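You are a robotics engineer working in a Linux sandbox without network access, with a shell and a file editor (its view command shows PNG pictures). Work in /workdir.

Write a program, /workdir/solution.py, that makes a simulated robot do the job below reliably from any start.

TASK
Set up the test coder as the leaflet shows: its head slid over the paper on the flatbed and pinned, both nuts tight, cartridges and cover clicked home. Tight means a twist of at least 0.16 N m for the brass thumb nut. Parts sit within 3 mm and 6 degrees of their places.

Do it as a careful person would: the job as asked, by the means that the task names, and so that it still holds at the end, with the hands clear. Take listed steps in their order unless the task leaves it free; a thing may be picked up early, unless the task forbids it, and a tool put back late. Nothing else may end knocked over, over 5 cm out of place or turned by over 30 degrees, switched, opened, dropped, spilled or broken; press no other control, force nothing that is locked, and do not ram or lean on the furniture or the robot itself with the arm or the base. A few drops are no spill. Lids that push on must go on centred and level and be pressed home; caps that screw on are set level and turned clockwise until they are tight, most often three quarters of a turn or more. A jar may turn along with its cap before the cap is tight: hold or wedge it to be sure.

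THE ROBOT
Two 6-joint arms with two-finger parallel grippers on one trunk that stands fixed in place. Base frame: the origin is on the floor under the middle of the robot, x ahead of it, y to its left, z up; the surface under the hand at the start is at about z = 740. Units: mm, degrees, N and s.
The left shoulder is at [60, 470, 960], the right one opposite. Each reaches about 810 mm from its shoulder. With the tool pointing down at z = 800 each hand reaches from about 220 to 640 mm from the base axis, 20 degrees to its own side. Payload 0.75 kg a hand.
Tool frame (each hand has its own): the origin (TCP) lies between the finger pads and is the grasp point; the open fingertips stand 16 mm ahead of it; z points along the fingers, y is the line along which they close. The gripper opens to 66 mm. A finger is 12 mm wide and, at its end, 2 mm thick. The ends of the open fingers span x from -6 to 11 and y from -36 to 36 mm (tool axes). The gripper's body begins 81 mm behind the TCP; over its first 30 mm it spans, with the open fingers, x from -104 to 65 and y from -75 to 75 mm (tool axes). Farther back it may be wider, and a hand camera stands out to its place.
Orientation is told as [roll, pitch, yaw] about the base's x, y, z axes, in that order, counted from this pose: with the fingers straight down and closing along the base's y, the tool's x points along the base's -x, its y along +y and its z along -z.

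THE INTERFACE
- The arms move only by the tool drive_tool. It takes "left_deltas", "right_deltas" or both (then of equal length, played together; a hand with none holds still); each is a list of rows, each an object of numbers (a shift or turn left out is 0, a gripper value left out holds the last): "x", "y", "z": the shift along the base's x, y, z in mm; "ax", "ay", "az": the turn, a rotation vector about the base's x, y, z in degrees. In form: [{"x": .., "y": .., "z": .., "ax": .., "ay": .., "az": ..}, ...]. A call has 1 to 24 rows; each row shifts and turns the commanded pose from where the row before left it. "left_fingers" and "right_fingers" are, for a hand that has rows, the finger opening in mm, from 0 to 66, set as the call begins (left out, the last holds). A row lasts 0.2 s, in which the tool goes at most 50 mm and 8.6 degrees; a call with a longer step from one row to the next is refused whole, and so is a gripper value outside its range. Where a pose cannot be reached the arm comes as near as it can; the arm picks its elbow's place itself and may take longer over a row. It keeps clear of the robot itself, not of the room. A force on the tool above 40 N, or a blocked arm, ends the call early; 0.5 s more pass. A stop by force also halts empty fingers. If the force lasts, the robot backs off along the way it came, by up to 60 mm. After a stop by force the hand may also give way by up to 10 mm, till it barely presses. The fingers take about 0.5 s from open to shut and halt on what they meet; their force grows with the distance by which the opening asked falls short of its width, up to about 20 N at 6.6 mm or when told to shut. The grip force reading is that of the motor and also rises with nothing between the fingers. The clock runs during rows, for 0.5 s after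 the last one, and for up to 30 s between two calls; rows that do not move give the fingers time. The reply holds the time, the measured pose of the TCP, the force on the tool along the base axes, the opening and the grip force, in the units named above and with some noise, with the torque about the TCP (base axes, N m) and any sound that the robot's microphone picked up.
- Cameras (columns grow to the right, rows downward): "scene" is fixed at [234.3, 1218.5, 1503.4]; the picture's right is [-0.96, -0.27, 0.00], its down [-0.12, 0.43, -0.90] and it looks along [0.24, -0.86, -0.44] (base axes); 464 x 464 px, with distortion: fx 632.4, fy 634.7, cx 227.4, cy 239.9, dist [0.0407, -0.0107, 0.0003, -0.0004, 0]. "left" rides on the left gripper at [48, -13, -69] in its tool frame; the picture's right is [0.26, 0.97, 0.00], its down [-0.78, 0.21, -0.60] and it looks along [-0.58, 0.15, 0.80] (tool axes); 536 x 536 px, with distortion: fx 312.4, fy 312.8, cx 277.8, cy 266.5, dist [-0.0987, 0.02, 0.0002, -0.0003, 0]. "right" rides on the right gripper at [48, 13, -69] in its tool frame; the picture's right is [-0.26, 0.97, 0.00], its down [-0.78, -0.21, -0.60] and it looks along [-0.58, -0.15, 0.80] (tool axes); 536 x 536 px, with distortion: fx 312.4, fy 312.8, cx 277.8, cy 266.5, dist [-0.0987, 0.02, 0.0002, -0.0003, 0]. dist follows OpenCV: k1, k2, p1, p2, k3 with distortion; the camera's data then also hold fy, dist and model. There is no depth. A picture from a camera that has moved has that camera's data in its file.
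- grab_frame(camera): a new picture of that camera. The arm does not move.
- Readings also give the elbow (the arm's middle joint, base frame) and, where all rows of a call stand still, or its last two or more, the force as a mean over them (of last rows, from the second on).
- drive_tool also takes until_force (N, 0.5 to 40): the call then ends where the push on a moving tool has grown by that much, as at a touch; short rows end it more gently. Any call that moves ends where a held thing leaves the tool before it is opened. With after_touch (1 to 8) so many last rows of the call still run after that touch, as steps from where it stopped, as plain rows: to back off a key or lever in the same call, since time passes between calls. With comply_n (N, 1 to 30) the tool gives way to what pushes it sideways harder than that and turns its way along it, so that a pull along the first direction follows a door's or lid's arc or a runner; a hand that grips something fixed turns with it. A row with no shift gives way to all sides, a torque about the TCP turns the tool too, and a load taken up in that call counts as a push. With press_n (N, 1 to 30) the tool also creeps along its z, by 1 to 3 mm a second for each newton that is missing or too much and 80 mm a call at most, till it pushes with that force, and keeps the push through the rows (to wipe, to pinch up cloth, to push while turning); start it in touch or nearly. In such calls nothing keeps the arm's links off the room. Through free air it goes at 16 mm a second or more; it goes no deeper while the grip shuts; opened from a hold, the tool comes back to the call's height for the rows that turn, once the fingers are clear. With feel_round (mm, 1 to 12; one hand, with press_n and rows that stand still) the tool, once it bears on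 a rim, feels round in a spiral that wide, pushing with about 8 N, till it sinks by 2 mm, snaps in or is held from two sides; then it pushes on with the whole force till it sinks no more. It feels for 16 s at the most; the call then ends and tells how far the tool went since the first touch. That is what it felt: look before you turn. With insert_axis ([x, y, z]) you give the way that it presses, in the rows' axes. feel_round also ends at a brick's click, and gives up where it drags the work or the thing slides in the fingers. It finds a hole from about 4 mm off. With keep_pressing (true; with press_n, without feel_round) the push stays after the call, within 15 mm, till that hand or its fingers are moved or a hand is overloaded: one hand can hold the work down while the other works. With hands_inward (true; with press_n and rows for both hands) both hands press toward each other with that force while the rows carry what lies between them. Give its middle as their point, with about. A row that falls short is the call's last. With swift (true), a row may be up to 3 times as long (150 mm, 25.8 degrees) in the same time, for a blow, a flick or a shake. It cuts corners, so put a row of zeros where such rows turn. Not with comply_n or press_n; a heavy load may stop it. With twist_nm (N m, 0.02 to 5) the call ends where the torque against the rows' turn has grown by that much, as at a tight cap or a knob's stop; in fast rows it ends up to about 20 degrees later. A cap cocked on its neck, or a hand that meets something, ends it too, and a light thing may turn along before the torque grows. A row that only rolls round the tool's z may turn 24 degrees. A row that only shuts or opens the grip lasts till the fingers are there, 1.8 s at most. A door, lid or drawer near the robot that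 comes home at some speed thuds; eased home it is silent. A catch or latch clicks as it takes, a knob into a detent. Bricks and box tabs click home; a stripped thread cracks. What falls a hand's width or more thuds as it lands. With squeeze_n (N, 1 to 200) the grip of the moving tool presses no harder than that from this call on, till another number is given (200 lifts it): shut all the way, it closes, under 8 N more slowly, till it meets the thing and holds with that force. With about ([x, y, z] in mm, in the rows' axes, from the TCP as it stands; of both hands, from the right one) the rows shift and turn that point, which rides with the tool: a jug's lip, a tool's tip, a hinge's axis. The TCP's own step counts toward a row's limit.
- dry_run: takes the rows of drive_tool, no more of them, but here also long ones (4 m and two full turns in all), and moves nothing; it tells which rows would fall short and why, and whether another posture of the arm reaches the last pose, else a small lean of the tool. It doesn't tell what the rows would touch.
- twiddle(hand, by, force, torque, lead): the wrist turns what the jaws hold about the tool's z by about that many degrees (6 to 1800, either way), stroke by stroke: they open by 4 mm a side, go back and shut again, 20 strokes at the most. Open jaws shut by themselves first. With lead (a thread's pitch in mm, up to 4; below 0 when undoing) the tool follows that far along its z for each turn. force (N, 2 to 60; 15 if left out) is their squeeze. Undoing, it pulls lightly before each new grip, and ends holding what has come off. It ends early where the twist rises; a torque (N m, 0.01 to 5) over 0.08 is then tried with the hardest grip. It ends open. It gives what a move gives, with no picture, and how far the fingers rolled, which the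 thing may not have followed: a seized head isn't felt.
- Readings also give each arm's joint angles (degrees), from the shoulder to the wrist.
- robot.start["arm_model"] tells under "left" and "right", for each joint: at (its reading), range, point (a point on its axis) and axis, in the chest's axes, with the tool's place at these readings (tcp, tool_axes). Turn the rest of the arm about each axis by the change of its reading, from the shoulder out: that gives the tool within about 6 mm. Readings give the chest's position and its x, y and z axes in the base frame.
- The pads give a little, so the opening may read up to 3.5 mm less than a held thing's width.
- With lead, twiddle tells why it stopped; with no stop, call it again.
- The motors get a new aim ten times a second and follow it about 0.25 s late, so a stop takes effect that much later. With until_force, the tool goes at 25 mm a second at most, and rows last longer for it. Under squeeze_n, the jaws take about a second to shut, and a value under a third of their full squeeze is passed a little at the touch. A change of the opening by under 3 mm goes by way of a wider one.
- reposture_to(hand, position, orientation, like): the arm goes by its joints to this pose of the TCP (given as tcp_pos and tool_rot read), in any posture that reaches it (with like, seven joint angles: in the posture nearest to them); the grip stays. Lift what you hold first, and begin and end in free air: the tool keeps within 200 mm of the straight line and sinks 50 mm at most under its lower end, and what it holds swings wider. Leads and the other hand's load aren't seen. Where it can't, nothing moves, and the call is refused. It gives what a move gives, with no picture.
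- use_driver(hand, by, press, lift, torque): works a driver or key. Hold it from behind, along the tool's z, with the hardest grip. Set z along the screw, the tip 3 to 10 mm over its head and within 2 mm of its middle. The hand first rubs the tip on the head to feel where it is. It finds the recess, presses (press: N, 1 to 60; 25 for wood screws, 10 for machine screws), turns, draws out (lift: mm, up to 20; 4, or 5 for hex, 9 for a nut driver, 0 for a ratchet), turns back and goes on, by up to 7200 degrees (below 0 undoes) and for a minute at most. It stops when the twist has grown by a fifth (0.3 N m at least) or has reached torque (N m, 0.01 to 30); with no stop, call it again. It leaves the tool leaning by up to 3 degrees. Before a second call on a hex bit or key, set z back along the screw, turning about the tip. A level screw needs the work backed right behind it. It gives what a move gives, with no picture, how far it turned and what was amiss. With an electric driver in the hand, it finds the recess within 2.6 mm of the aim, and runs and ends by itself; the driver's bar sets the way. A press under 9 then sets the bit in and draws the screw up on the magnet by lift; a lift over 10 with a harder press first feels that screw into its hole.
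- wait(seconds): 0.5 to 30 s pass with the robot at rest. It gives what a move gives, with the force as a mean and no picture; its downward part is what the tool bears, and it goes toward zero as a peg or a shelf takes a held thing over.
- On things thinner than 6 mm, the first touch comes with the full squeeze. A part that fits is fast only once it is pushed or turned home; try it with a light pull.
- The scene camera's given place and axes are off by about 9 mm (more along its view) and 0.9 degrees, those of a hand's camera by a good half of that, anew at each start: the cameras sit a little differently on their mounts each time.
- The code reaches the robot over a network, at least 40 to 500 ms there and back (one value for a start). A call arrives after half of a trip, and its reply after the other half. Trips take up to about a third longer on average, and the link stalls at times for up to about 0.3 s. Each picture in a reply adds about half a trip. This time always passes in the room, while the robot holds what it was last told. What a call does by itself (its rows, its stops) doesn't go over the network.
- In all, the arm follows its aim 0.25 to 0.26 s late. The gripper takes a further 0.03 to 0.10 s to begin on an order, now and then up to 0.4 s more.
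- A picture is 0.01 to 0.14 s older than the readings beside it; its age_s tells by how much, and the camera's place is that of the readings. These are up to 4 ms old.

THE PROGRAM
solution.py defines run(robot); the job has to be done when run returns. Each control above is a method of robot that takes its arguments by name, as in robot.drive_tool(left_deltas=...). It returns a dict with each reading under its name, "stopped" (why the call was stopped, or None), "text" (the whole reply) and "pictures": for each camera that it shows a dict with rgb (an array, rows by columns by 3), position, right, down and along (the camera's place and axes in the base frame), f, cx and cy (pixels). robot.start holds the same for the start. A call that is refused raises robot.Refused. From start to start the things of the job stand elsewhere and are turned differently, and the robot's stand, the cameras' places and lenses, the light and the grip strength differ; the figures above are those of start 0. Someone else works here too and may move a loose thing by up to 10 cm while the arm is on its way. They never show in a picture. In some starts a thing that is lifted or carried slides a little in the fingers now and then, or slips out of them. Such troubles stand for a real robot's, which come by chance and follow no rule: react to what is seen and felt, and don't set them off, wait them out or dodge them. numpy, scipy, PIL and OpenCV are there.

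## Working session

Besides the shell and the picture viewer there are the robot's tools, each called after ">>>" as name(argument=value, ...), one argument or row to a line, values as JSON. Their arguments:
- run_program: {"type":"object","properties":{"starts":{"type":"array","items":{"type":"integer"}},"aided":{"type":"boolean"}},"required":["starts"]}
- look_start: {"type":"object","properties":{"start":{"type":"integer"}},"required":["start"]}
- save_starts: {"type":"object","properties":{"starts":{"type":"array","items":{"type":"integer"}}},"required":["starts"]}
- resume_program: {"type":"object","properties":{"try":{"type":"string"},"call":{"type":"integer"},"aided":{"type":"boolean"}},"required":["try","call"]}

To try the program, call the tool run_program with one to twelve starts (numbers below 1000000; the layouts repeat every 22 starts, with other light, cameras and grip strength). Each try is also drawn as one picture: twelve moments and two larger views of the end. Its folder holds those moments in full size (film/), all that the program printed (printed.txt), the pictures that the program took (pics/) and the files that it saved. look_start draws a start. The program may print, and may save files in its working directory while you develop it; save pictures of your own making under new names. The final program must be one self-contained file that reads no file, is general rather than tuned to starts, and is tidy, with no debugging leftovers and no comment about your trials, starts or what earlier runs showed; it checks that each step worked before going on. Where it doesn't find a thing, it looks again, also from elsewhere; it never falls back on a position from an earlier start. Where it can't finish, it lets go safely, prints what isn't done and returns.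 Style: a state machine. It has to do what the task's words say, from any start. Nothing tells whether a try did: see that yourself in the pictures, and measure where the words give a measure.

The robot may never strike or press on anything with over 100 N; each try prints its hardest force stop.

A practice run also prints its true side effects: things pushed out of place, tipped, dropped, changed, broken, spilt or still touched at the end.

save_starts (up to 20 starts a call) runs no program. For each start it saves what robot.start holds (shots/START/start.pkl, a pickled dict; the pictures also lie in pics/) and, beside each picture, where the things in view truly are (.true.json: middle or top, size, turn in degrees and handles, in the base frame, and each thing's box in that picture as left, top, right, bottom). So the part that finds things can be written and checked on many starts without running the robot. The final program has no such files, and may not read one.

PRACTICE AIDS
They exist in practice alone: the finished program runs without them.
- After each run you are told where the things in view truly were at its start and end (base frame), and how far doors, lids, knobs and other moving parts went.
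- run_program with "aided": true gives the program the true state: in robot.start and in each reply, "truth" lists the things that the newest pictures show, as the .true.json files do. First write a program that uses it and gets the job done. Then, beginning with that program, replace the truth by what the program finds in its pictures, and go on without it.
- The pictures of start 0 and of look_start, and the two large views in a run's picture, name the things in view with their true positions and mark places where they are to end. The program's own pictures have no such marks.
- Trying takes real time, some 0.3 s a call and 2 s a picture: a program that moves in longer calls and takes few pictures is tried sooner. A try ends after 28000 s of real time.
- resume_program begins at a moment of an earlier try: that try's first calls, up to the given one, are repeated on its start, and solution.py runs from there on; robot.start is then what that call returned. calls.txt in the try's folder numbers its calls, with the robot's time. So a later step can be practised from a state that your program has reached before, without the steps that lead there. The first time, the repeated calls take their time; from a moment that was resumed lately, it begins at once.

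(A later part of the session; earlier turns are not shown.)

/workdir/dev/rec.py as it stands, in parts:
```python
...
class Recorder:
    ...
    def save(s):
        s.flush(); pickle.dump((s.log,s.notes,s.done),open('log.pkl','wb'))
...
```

```bash
cd /workdir; cat > tools/some_pics.py <<'EOF'
import sys, glob, os
from PIL import Image, ImageDraw
folder, out, cols = sys.argv[1], sys.argv[2], int(sys.argv[3])
nums = sys.argv[4:]
W = 400
rows = -(-len(nums) // cols)
sheet = Image.new("RGB", (W*cols, W*rows))
for i, n in enumerate(nums):
    f = glob.glob(f"{folder}/pics/{int(n):03d}_*.png")[0]
    im = Image.open(f).convert("RGB").resize((W, W))
    ImageDraw.Draw(im).text((4, 4), os.path.basename(f), fill=(255, 0, 255))
    sheet.paste(im, ((i % cols)*W, (i // cols)*W))
sheet.save(out)
EOF
python3 tools/some_pics.py runs/040_start1029 /tmp/a.png 4 146 157 164 169 171 175 177 189; cat src/p12_job.py
```

```text
from p11_handling import *  # local
# ---------------------------------------------------------------------------------------------
# The job, as a state machine. Each state is a method that returns the next state.
# ---------------------------------------------------------------------------------------------

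REGRASP_COST, ROUGH_COST, BARELY_HELD, STRANDED, HOPELESS = 3.0, 4.0, 11.0, 12.0, 34.0
MOST_TROUBLES, MOST_RESTINGS, MOST_SLIDES, MOST_RAKINGS = 8, 8, 10, 3
WITHIN_REACH = np.array([(170.0, 780.0), (-720.0, 740.0)])
HEAD_GRIPS = (((RAIL_X, 0, 116), EX, 40, 0.5), ((HOLDER_X, 31, 60), EX, 49), ((HOLDER_X, -31, 60), EX, 49),
              ((HOLDER_X, RING_Y, 60), EX, 29))
HEAD_GRASPS = [grasp for grip in HEAD_GRIPS for grasp in grasps_round(*grip) if grasp.pose[2, 2] < -0.3]


def cells_of(area, pitch):
    """Points just above the table or the flatbed, all over an area."""
    cells = grid(*(np.arange(low, high + 1, pitch) for low, high in area), [12])
    return cells + np.outer(ground(cells), EZ)


class Job:
    def __init__(self, robot):
        self.robot, self.scene = robot, Scene()
        self.hands = [Handler(robot, name, self.scene) for name in ("left", "right")]
        self.hands[0].other, self.hands[1].other = self.hands[::-1]
        self.seat, self.part, self.move = SEATS[0], None, NO_MOVE
        self.is_direct, self.stance = False, None
        self.lost_at = None
        self.stranded, self.rakings_left = None, MOST_RAKINGS
        self.unchecked = [seat for seat in SEATS if seat.is_on_head]
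        self.tried = []
        self.troubles, self.restings, self.slides = (collections.Counter() for _ in range(3))

    def run(self):
        state = self.survey
        while state is not None:
            say('STATE', state.__name__, 'cpu %.0f' % time.process_time())  # dev
            try:
                state = state()
            except (Trouble, self.robot.Refused) as trouble:
                say('TROUBLE', trouble)  # dev
                state = self.after(trouble, state)

    def after(self, trouble, state):
        """The state that follows a trouble."""
        if isinstance(trouble, Missing):
            self.forget(trouble.part, trouble.place)
        self.troubles[self.seat] += 1
        if self.troubles[self.seat] <= MOST_TROUBLES and state != self.survey:
            return self.recover
        print("Giving up:", trouble)
        return {self.give_up: self.release, self.release: self.report}.get(state, self.give_up)

    def forget(self, part, place):
        self.scene.parts.remove(part)
        self.lost_at = place

    def survey(self):
        """Finds the coder, calibrates both arms against it and finds the loose parts."""
        scene, left = self.scene, self.hands[0]
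        views = {hand: [hand.view_of(self.robot.start["pictures"][hand.name])] for hand in self.hands}
        for hand in self.hands:
            hand.find_own_mount(views[hand])
        if not left.find_coder(views[left][0]):
            for posture in left.outlooks(330)[::7]:
                left.travel(posture, OPEN)
                if left.find_coder(left.snap()):
                    break
            else:
                raise Trouble("the coder is not to be seen")
        scene.is_found = True
        left.other.calibration.place(left.calibration.base)
        scene.reach = WITHIN_REACH + left.calibration.base[:2, 3:]
        cells = cells_of(scene.reach + ((70, -40), (80, -60)), 33)
        need = np.full(len(cells), 2.0)
        for hand in self.hands:
            for view in itertools.islice(hand.look_round(cells, need), 6):
                views[hand].append(view)
                if scene.leaflet is None and len(views[hand]) > 3:
                    leaflet, match = find_leaflet(views[hand], scene.coder())
                    scene.leaflet = leaflet if match > 0.6 else None
            hand.set_fingers(24)
            views[hand].append(hand.look())
            hand.find_own_mount(views[hand])
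            for view in views[hand]:
                view.pose = hand.calibration.tool(view.q) @ hand.calibration.mount
            hand.table_tone[:] = table_tone(views[hand], cells - 11 * EZ, scene.coder().solids + scene.solids())
        views = views[left] + views[left.other]
        scene.table = table_extent(views, scene, scene.reach)
        scene.parts.append(Part(ROLLER, ROLLER_IN_RACK))
        find_parts(views, scene, scene.table)
        say('table', scene.table.ravel(), 'leaflet', None if scene.leaflet is None else to_vector(scene.leaflet), [(p.kind.name, p.middle) for p in scene.parts])  # dev
        return self.choose if len(scene.parts) == len(SEATS) else self.take_stock

    def sweep(self, area, pitch, height):
        """Yields the views taken so far of an area, by the nearer hand first, and notes the parts that they show."""
        cells, views = cells_of(area, pitch), []
        middle, need = cells.mean(0), np.full(len(cells), 2.5)
        for hand in sorted(self.hands, key=lambda each: each.side * apply(inverse(each.calibration.base), middle)[1]):
            for view in itertools.islice(hand.look_round(cells, need, height), 6):
                views.append(view)
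                if len(views) > 1:
                    find_parts(views[-4:], self.scene, area, witnesses=2)
                yield views
        find_parts(views, self.scene, area)
        yield views

    def take_stock(self):
        """Looks closer for parts that the survey did not show, so that the hands keep clear of them from the start."""
        for _ in self.sweep(self.scene.table, 33, 230):
            if len(self.scene.parts) == len(SEATS):
                break
        say('STOCK', len(self.scene.parts), self.scene.parts[-1].kind.name, self.scene.parts[-1].middle)  # dev
        return self.choose

    def open_seats(self):
        parts = [self.scene.part_in(seat) for seat in SEATS]
        return [seat for seat, part in zip(SEATS, parts) if part is None or part.needs_turning]

    def choose(self):
        """Goes on with the first of the leaflet's steps that is not done."""
        scene = self.scene
        if not self.open_seats():
            return self.inspect
        self.seat = self.open_seats()[0]
        if self.lost_at is not None:
            return self.search
        for nut in scene.loose(NUT) if self.seat.kind is NUT and scene.part_in(self.seat) is None else ():
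            if np.linalg.norm(difference(nut.pose, self.seat.pose) * (1, 1, 0.3, 0.2, 0.2, 0)) < 5:
                nut.seat, nut.pose = self.seat, self.seat.pose
        if scene.part_in(self.seat) is not None:
            return self.tighten
        if self.restings[self.seat] + self.troubles[self.seat] >= MOST_RESTINGS - 2:
            self.stranded = None
        elif self.seat.kind is ROLLER and self.rakings_left and self.stranded is None:
            return self.size_up
        if self.seat.kind is PIN and abs(scene.head_y) > 1:
            return self.look_ahead if self.unchecked else self.slide
        return self.fetch if scene.loose(self.seat.kind) else self.search

    def search(self):
        """Looks for a missing part: where it was lost first, then all over the table, then wherever the hands reach."""
        scene, count = self.scene, len(self.scene.parts)
        areas = [(scene.table, 33, 300), (scene.table, 33, 230), (scene.reach, 33, 300)]
        if self.lost_at is not None:
            middle = np.clip(self.lost_at[:2], *scene.table.T)
            areas.insert(0, (np.clip(middle + [[-140], [140]], *scene.table.T).T, 16, 220))
        self.lost_at = None

        def is_over():
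            return len(scene.parts) > count and (scene.loose(self.seat.kind) or scene.part_in(self.seat))

        for area, pitch, height in areas:
            for views in self.sweep(area, pitch, height):
                if is_over():
                    say('found', [(p.kind.name, p.middle, p.pose[2, 2]) for p in scene.parts[count:]])  # dev
                    return self.choose
            find_lodged(views, scene, self.seat)
            for find in (find_on_bed, find_tumbled):
                if not is_over():
                    find(views, scene, self.seat.kind, area)
            if is_over():
                say('found late', [(p.kind.name, p.middle, p.pose[2, 2]) for p in scene.parts[count:]])  # dev
                return self.choose
        self.troubles[self.seat] += MOST_TROUBLES // 2
        raise Trouble("the " + self.seat.name + " is not to be found")

    def moves_onward(self, hand, part, grasps):
        """For each grasp, the move that seats a part; or the move that rakes with it, while another lies stranded."""
        scene = self.scene.with_head_at(0) if abs(self.scene.head_y) > 1 and self.seat.is_on_head else self.scene
        if self.stranded is not None:
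            return rake_moves(hand, scene, self.stranded, grasps)
        return seat_moves(hand, scene.obstacles(part), scene.place_of(self.seat), self.seat, grasps)

    def ways_to_seat(self, part):
        moves = [move for hand in self.hands for move in self.moves_onward(hand, part, part.kind.grasps)]
        if cheapest(moves).cost == np.inf:
            raise Trouble("there is no way to fit the " + self.seat.name)
        return [move for move in moves if move.cost < np.inf]

    def ways_to_take(self, part, scene):
        """The moves that can take a part: true grasps, or else one rough grasp. What failed before costs more."""
        obstacles = scene.obstacles(part)
        moves = [move for hand in self.hands for move in pick_moves(hand, obstacles, part.kind, part.pose, part.kind.grasps)]
        moves = [move for move in moves if move.cost < np.inf]
        for move, tool in itertools.product(moves, self.tried):
            move.cost += 2.0 * (np.linalg.norm(difference(move.tool, tool) * (0.5, 0.5, 0.5, 1, 1, 1)) < 15)
        if cheapest(moves).cost > 2 * ROUGH_COST:
            rough = cheapest([rough_move(hand, obstacles, part, len(self.tried)) for hand in self.hands])
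            if rough.cost + ROUGH_COST < min(cheapest(moves).cost, HOPELESS):
                return [rough]
        return moves

    def best_way_to_take(self, part, may_fit):
        """The cost of a part up to its seat, whether it gets there without a rest, and the move to take it with."""
        moves, onward = self.ways_to_take(part, self.scene), self.ways_to_seat(part)
        detour = REGRASP_COST * (1 + self.restings[self.seat])
        if not moves or moves[0].grasp.is_rough:
            return cheapest(moves).cost + ROUGH_COST + 2 * detour, False, cheapest(moves)
        then = {(way.hand, way.grasp): way.cost for way in onward if may_fit}
        options = [(move.cost + then.get((move.hand, move.grasp), np.inf), True, move) for move in moves]
        if min(option[0] for option in options) > cheapest(onward).cost + cheapest(moves).cost + detour:
            relay = Relay(self.scene, self.scene.lasting_obstacles(part), part.kind, onward)
            for margin in (5, np.inf):
                for move in sorted(moves, key=lambda move: move.cost)[:70]:
                    if move.cost + detour + relay.then.min() < min(option[0] for option in options):
                        options.append((move.cost + detour + relay.estimate(move.hand, move.grasp, margin), False, move))
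                if min(option[0] for option in options) < np.inf:
                    break
        return min(options, key=lambda option: option[0])

    def size_up(self):
        """While the roller is still loose, looks for a part that no hand can take but the roller can rake in."""
        def is_stranded(part):
            return (all(cheapest(self.ways_to_take(part, each)).cost > STRANDED for each in (scene.with_head_at(0), scene))
                    and any(cheapest(rake_moves(hand, scene, part, ROLLER.grasps)).cost < np.inf for hand in self.hands))

        scene = self.scene
        parts = [part for kind in (BLACK, BLUE, RED, COVER, EYE) for part in scene.loose(kind)]
        self.stranded = next(filter(is_stranded, parts), None)
        self.rakings_left = 0 if self.stranded is None else self.rakings_left - 1
        say('STRANDED', self.stranded and (self.stranded.kind.name, self.stranded.middle))  # dev
        return self.choose

    def rake(self):
        """Draws the stranded part into reach with the held roller and lays that down. The part is then looked for anew."""
        part, self.stranded, self.is_direct = self.stranded, None, False
        say('RAKE cost %.1f' % self.move.cost, 'q', self.move.hand.joints(self.move.tool), 'axle', self.move.place[:3, 1] * 100)  # dev
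        self.move.hand.rake(part, self.move)
        self.rest()
        self.forget(part, part.middle)
        return self.choose

    def look_ahead(self):
        """Before the head is slid, moves out a part that it would then put out of reach."""
        scene, self.seat = self.scene, self.unchecked[0]
        for part in scene.loose(self.seat.kind) if self.restings[self.seat] + self.troubles[self.seat] < 3 else ():
            later = cheapest(self.ways_to_take(part, scene.with_head_at(0))).cost
            if later > 10 and cheapest(self.ways_to_take(part, scene)).cost < later - 2:
                return self.fetch
        self.unchecked.pop(0)
        return self.choose

    def fetch(self):
        """Grips a part for the seat at hand."""
        may_fit = not self.seat.is_on_head or abs(self.scene.head_y) <= 1 or not self.scene.loose(PIN)
        for _ in range(4):
            (cost, self.is_direct, self.move), self.part = min(
                ((self.best_way_to_take(part, may_fit), part) for part in self.scene.loose(self.seat.kind)),
                key=lambda option: option[0][0])
            if cost == np.inf or self.restings[self.seat] > MOST_RESTINGS:
                self.troubles[self.seat] += MOST_TROUBLES // 2
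                raise Missing(self.part, self.part.middle, "cannot be taken where it seems to lie")
            say('FETCH', self.seat.kind.name, self.move.hand.name, 'cost %.1f %.1f' % (cost, self.move.cost), 'rough' if self.move.grasp.is_rough else 'direct' if self.is_direct else 'staged', 'width', self.move.grasp.width, 'lean %.0f' % angle_between(self.move.tool[:3, 2], -EZ), self.part.middle, getattr(self.move, 'trial', ''))  # dev
            self.tried.append(self.move.tool)
            goal = self.move.hand.line_up(self.part, self.move)
            if goal is not None:
                self.stance = self.part.kind.resting(self.part.pose[:3, :3]) if self.move.grasp.is_rough else None
                self.move.hand.take_hold(self.part, self.move, goal)
                return self.lift
            self.tried.pop()
        raise Trouble("the " + self.seat.name + " does not lie as it seemed to")

    def lift(self):
        """Lifts the gripped part; one that is barely held is only dragged to where it can be taken more surely."""
        if self.move.grasp.is_rough and self.move.cost > BARELY_HELD and self.move.hand.drag(self.move):
            self.restings[self.seat] += 1
            return self.choose
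        self.move.hand.lift(self.move)
        return self.carry

    def carry(self):
        """Decides where the held part goes: to its seat, or to a place where it can be taken anew."""
        hand = self.part.holder
        for grasp in (hand.grasp(), hand.grip) if self.is_direct else ():
            (self.move,) = self.moves_onward(hand, self.part, [grasp])
            if self.move.cost < np.inf:
                return self.fit if self.stranded is None else self.rake
        return self.rest

    def resting_move(self, hand, onward):
        for stance in [None] if self.stance is None else [self.stance, raised(self.stance, 4)]:
            relay = Relay(self.scene, self.scene.lasting_obstacles(), hand.part.kind, onward, stance)
            move = cheapest([relay.best_move(hand, grasp) for grasp in (hand.grasp(), hand.grip)])
            if move.cost < np.inf:
                return move
        raise Trouble("there is nowhere to set the " + hand.part.kind.name + " down")

    def rest(self):
        """Sets the held part down."""
        hand = self.part.holder
        self.move = self.resting_move(hand, self.ways_to_seat(self.part))
        say('REST cost %.1f' % self.move.cost, to_vector(self.move.place), 'lean %.0f' % angle_between(self.move.tool[:3, 2], -EZ))  # dev
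        self.restings[self.seat] += 1
        hand.set_down(self.move)
        return self.choose

    def fit(self):
        """Seats the held part. Should that fail, it is set down and taken anew."""
        say('FIT', self.seat.kind.name, 'cost %.1f' % self.move.cost, 'lean %.0f' % angle_between(self.move.tool[:3, 2], -EZ), 'q', self.move.hand.joints(self.move.tool))  # dev
        hand, self.is_direct = self.move.hand, False
        hand.fit(self.seat, self.move.place)
        self.tried.clear()
        if self.seat.clicks:
            hand.withdraw()
        elif not self.part.needs_turning:
            hand.check_seated(self.part)
        return self.choose

    def tighten(self):
        nut = self.scene.part_in(self.seat)
        hand = min(self.hands, key=lambda each: np.linalg.norm(apply(each.tool, TIP) - nut.middle))
        off = np.linalg.norm((apply(hand.tool, TIP) - nut.middle) * (1, 1, 0.2))
        if off > 15 or angle_between(hand.tool[:3, 2], -EZ) > 10:
            move = cheapest(self.ways_to_seat(nut))
            hand, hand.width = move.hand, move.grasp.width
            hand.travel(hand.joints(raised(move.tool, HOVER)), OPEN)
        hand.tighten(nut)
        nut.needs_turning = False
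        return self.choose

    def slide(self):
        """Slides the head toward its place over the paper, as far as one grip allows."""
        scene, start = self.scene, self.scene.head_y
        self.slides[self.seat] += 1
        for share in (1, 0.6, 0.35) if self.slides[self.seat] <= MOST_SLIDES else ():
            target = start * (1 - share)
            move = cheapest([head_move(hand, scene, target, grasp) for hand in self.hands for grasp in HEAD_GRASPS])
            if move.cost < (7 if share == 1 else np.inf):
                say('SLIDE', move.hand.name, 'cost %.1f' % move.cost, 'to', target, 'width', move.grasp.width, 'lean %.0f' % angle_between(move.tool[:3, 2], -EZ))  # dev
                move.hand.slide_head(move, target)
                return self.choose
        self.troubles[self.seat] += MOST_TROUBLES
        raise Trouble("the head cannot be slid over the paper")

    def recover(self):
        """Gets the hands into free air after a trouble."""
        for hand in self.hands:
            if not hand.is_parked:
                if hand.part is None:
                    hand.set_fingers(hand.opening + LET_GO)
                if apply(hand.tool, TIP)[2] < CARRIAGE_TOP + HOVER:
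                    hand.withdraw()
                if self.seat.kind is PIN:
                    hand.measure_head(hand.look(with_head=False))
        return self.choose if all(hand.part is None for hand in self.hands) else self.carry

    def inspect(self):
        """Looks the finished coder over; a part that has left its seat is looked for and fitted again."""
        scene, hand = self.scene, min(self.hands, key=lambda each: each.is_parked)
        parts = [part for part in scene.parts if part.kind in (ROLLER, PIN, COVER, EYE)]
        tops = np.array([apply(part.pose, (part.kind.height + 3) * EZ) for part in parts])
        views = list(itertools.islice(hand.look_round(tops, np.full(len(tops), 2.0), 260), 2))
        for part in parts:
            fit, _ = fit_seated(views, part.seat, part.pose, scene.coder().solids + scene.solids(part))
            say('  INSPECT', part.kind.name, '%.2f %.0f excess %.1f' % (fit.share, fit.expected, _))  # dev
            if fit.share < 0.3 and fit.expected > 40:
                raise Missing(part, part.middle)
        return self.finish

    def finish(self):
        for hand in self.hands:
            hand.park()
        return self.report

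    def give_up(self):
        """Sets down what is held and takes the hands away."""
        for hand in self.hands:
            if hand.part is not None:
                hand.set_down(self.resting_move(hand, [Move(0.0, hand, grasp=hand.grip)]))
            elif not hand.is_parked and self.scene.is_found:
                hand.set_fingers(hand.opening + LET_GO)
                hand.withdraw()
        return self.finish() if self.scene.is_found else self.report

    def release(self):
        """Where a held part cannot be carried anywhere, lowers it onto what lies below and lets go of it."""
        for hand in self.hands:
            if hand.part is not None:
                drops = np.arange(0, 300, 2.0)
                is_down = (hand.rooms_after(np.outer(drops, -EZ)) < 1) | (drops == drops[-1])
                hand.glide(raised(hand.tool, -drops[is_down.argmax()]), 3.0, free=False)
                hand.let_go(hand.tool @ hand.part.pose)
        return self.give_up()

    def report(self):
        undone = [seat.name for seat in self.open_seats()] + ["head over the paper"] * int(abs(self.scene.head_y) > 3)
        print("Not done: " + ", ".join(undone) if undone else "The coder is set up.")


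def run(robot):
    Job(robot).run()
```

View /tmp/a.png

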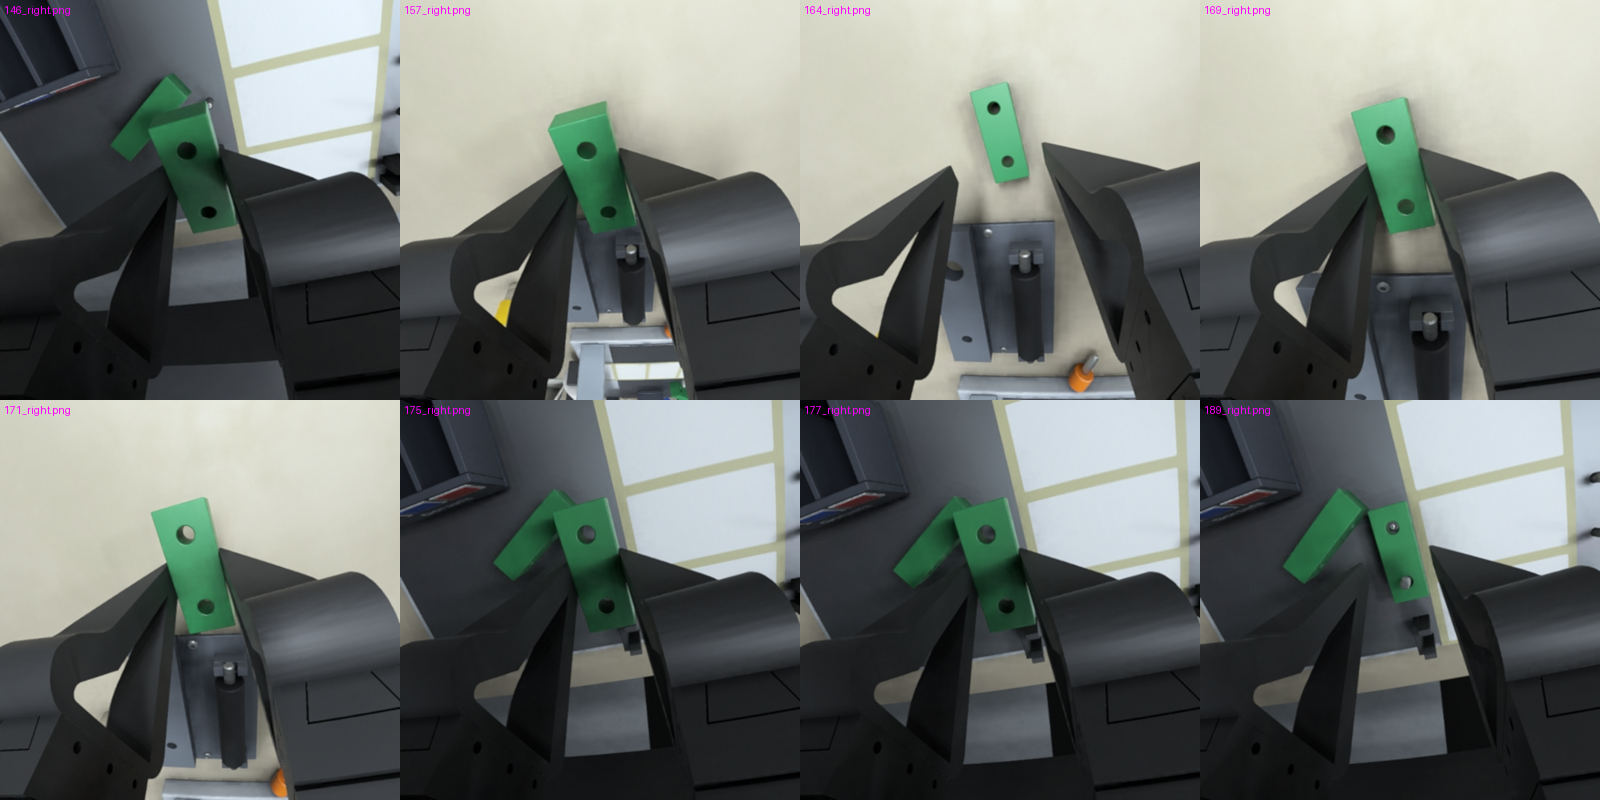

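```bash
cd /workdir; ls runs/040_start1029/pics | grep png | sed 's/.png//' | sed -n 1,130p | tr '\n' ' '; echo; ls runs/040_start1029/pics | grep png | sed -n 14,33p | sed 's/_.*//' | xargs python3 tools/some_pics.py runs/040_start1029 /tmp/a.png 5; ls runs/040_start1029/pics | grep png | sed -n 41,65p | sed 's/_.*//' | xargs python3 tools/some_pics.py runs/040_start1029 /tmp/b.png 5
```

```text
000_left 000_right 000_scene 004_left 007_left 009_left 012_left 016_left 018_left 021_left 025_right 028_right 030_right 033_right 035_right 038_right 040_right 043_right 049_right 051_right 061_left 064_left 068_right 075_right 077_right 081_right 083_right 092_right 099_right 113_right 121_right 130_right 146_right 157_right 164_right 169_right 171_right 175_right 177_right 189_right 194_left 198_left 200_left 202_left 209_left 211_left 213_left 221_left 226_left 228_left 230_left 237_left 241_left 243_left 246_left 253_left 255_left 258_left 260_left 272_left 276_right 281_right 283_right 288_right 290_right 292_right 295_right 297_right 299_right 302_left 304_left 307_left 309_left 311_left 313_left 315_left 317_left 321_right 323_right 325_right 327_right 329_right 332_right 335_left 338_left 340_left 342_left 344_left 346_left 349_right 351_right 354_right 356_right 358_right 360_right 364_left 366_left 368_left 370_left 372_left 374_left 378_right 380_right 382_right 384_right 386_right 388_right 392_right 397_right 399_right 402_right 411_left 416_left 418_left 420_left 423_left 435_left 447_left 455_left 463_left 471_left 480_left 489_left 505_left 521_left 523_left 525_left 527_left 529_left 531_left 
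```

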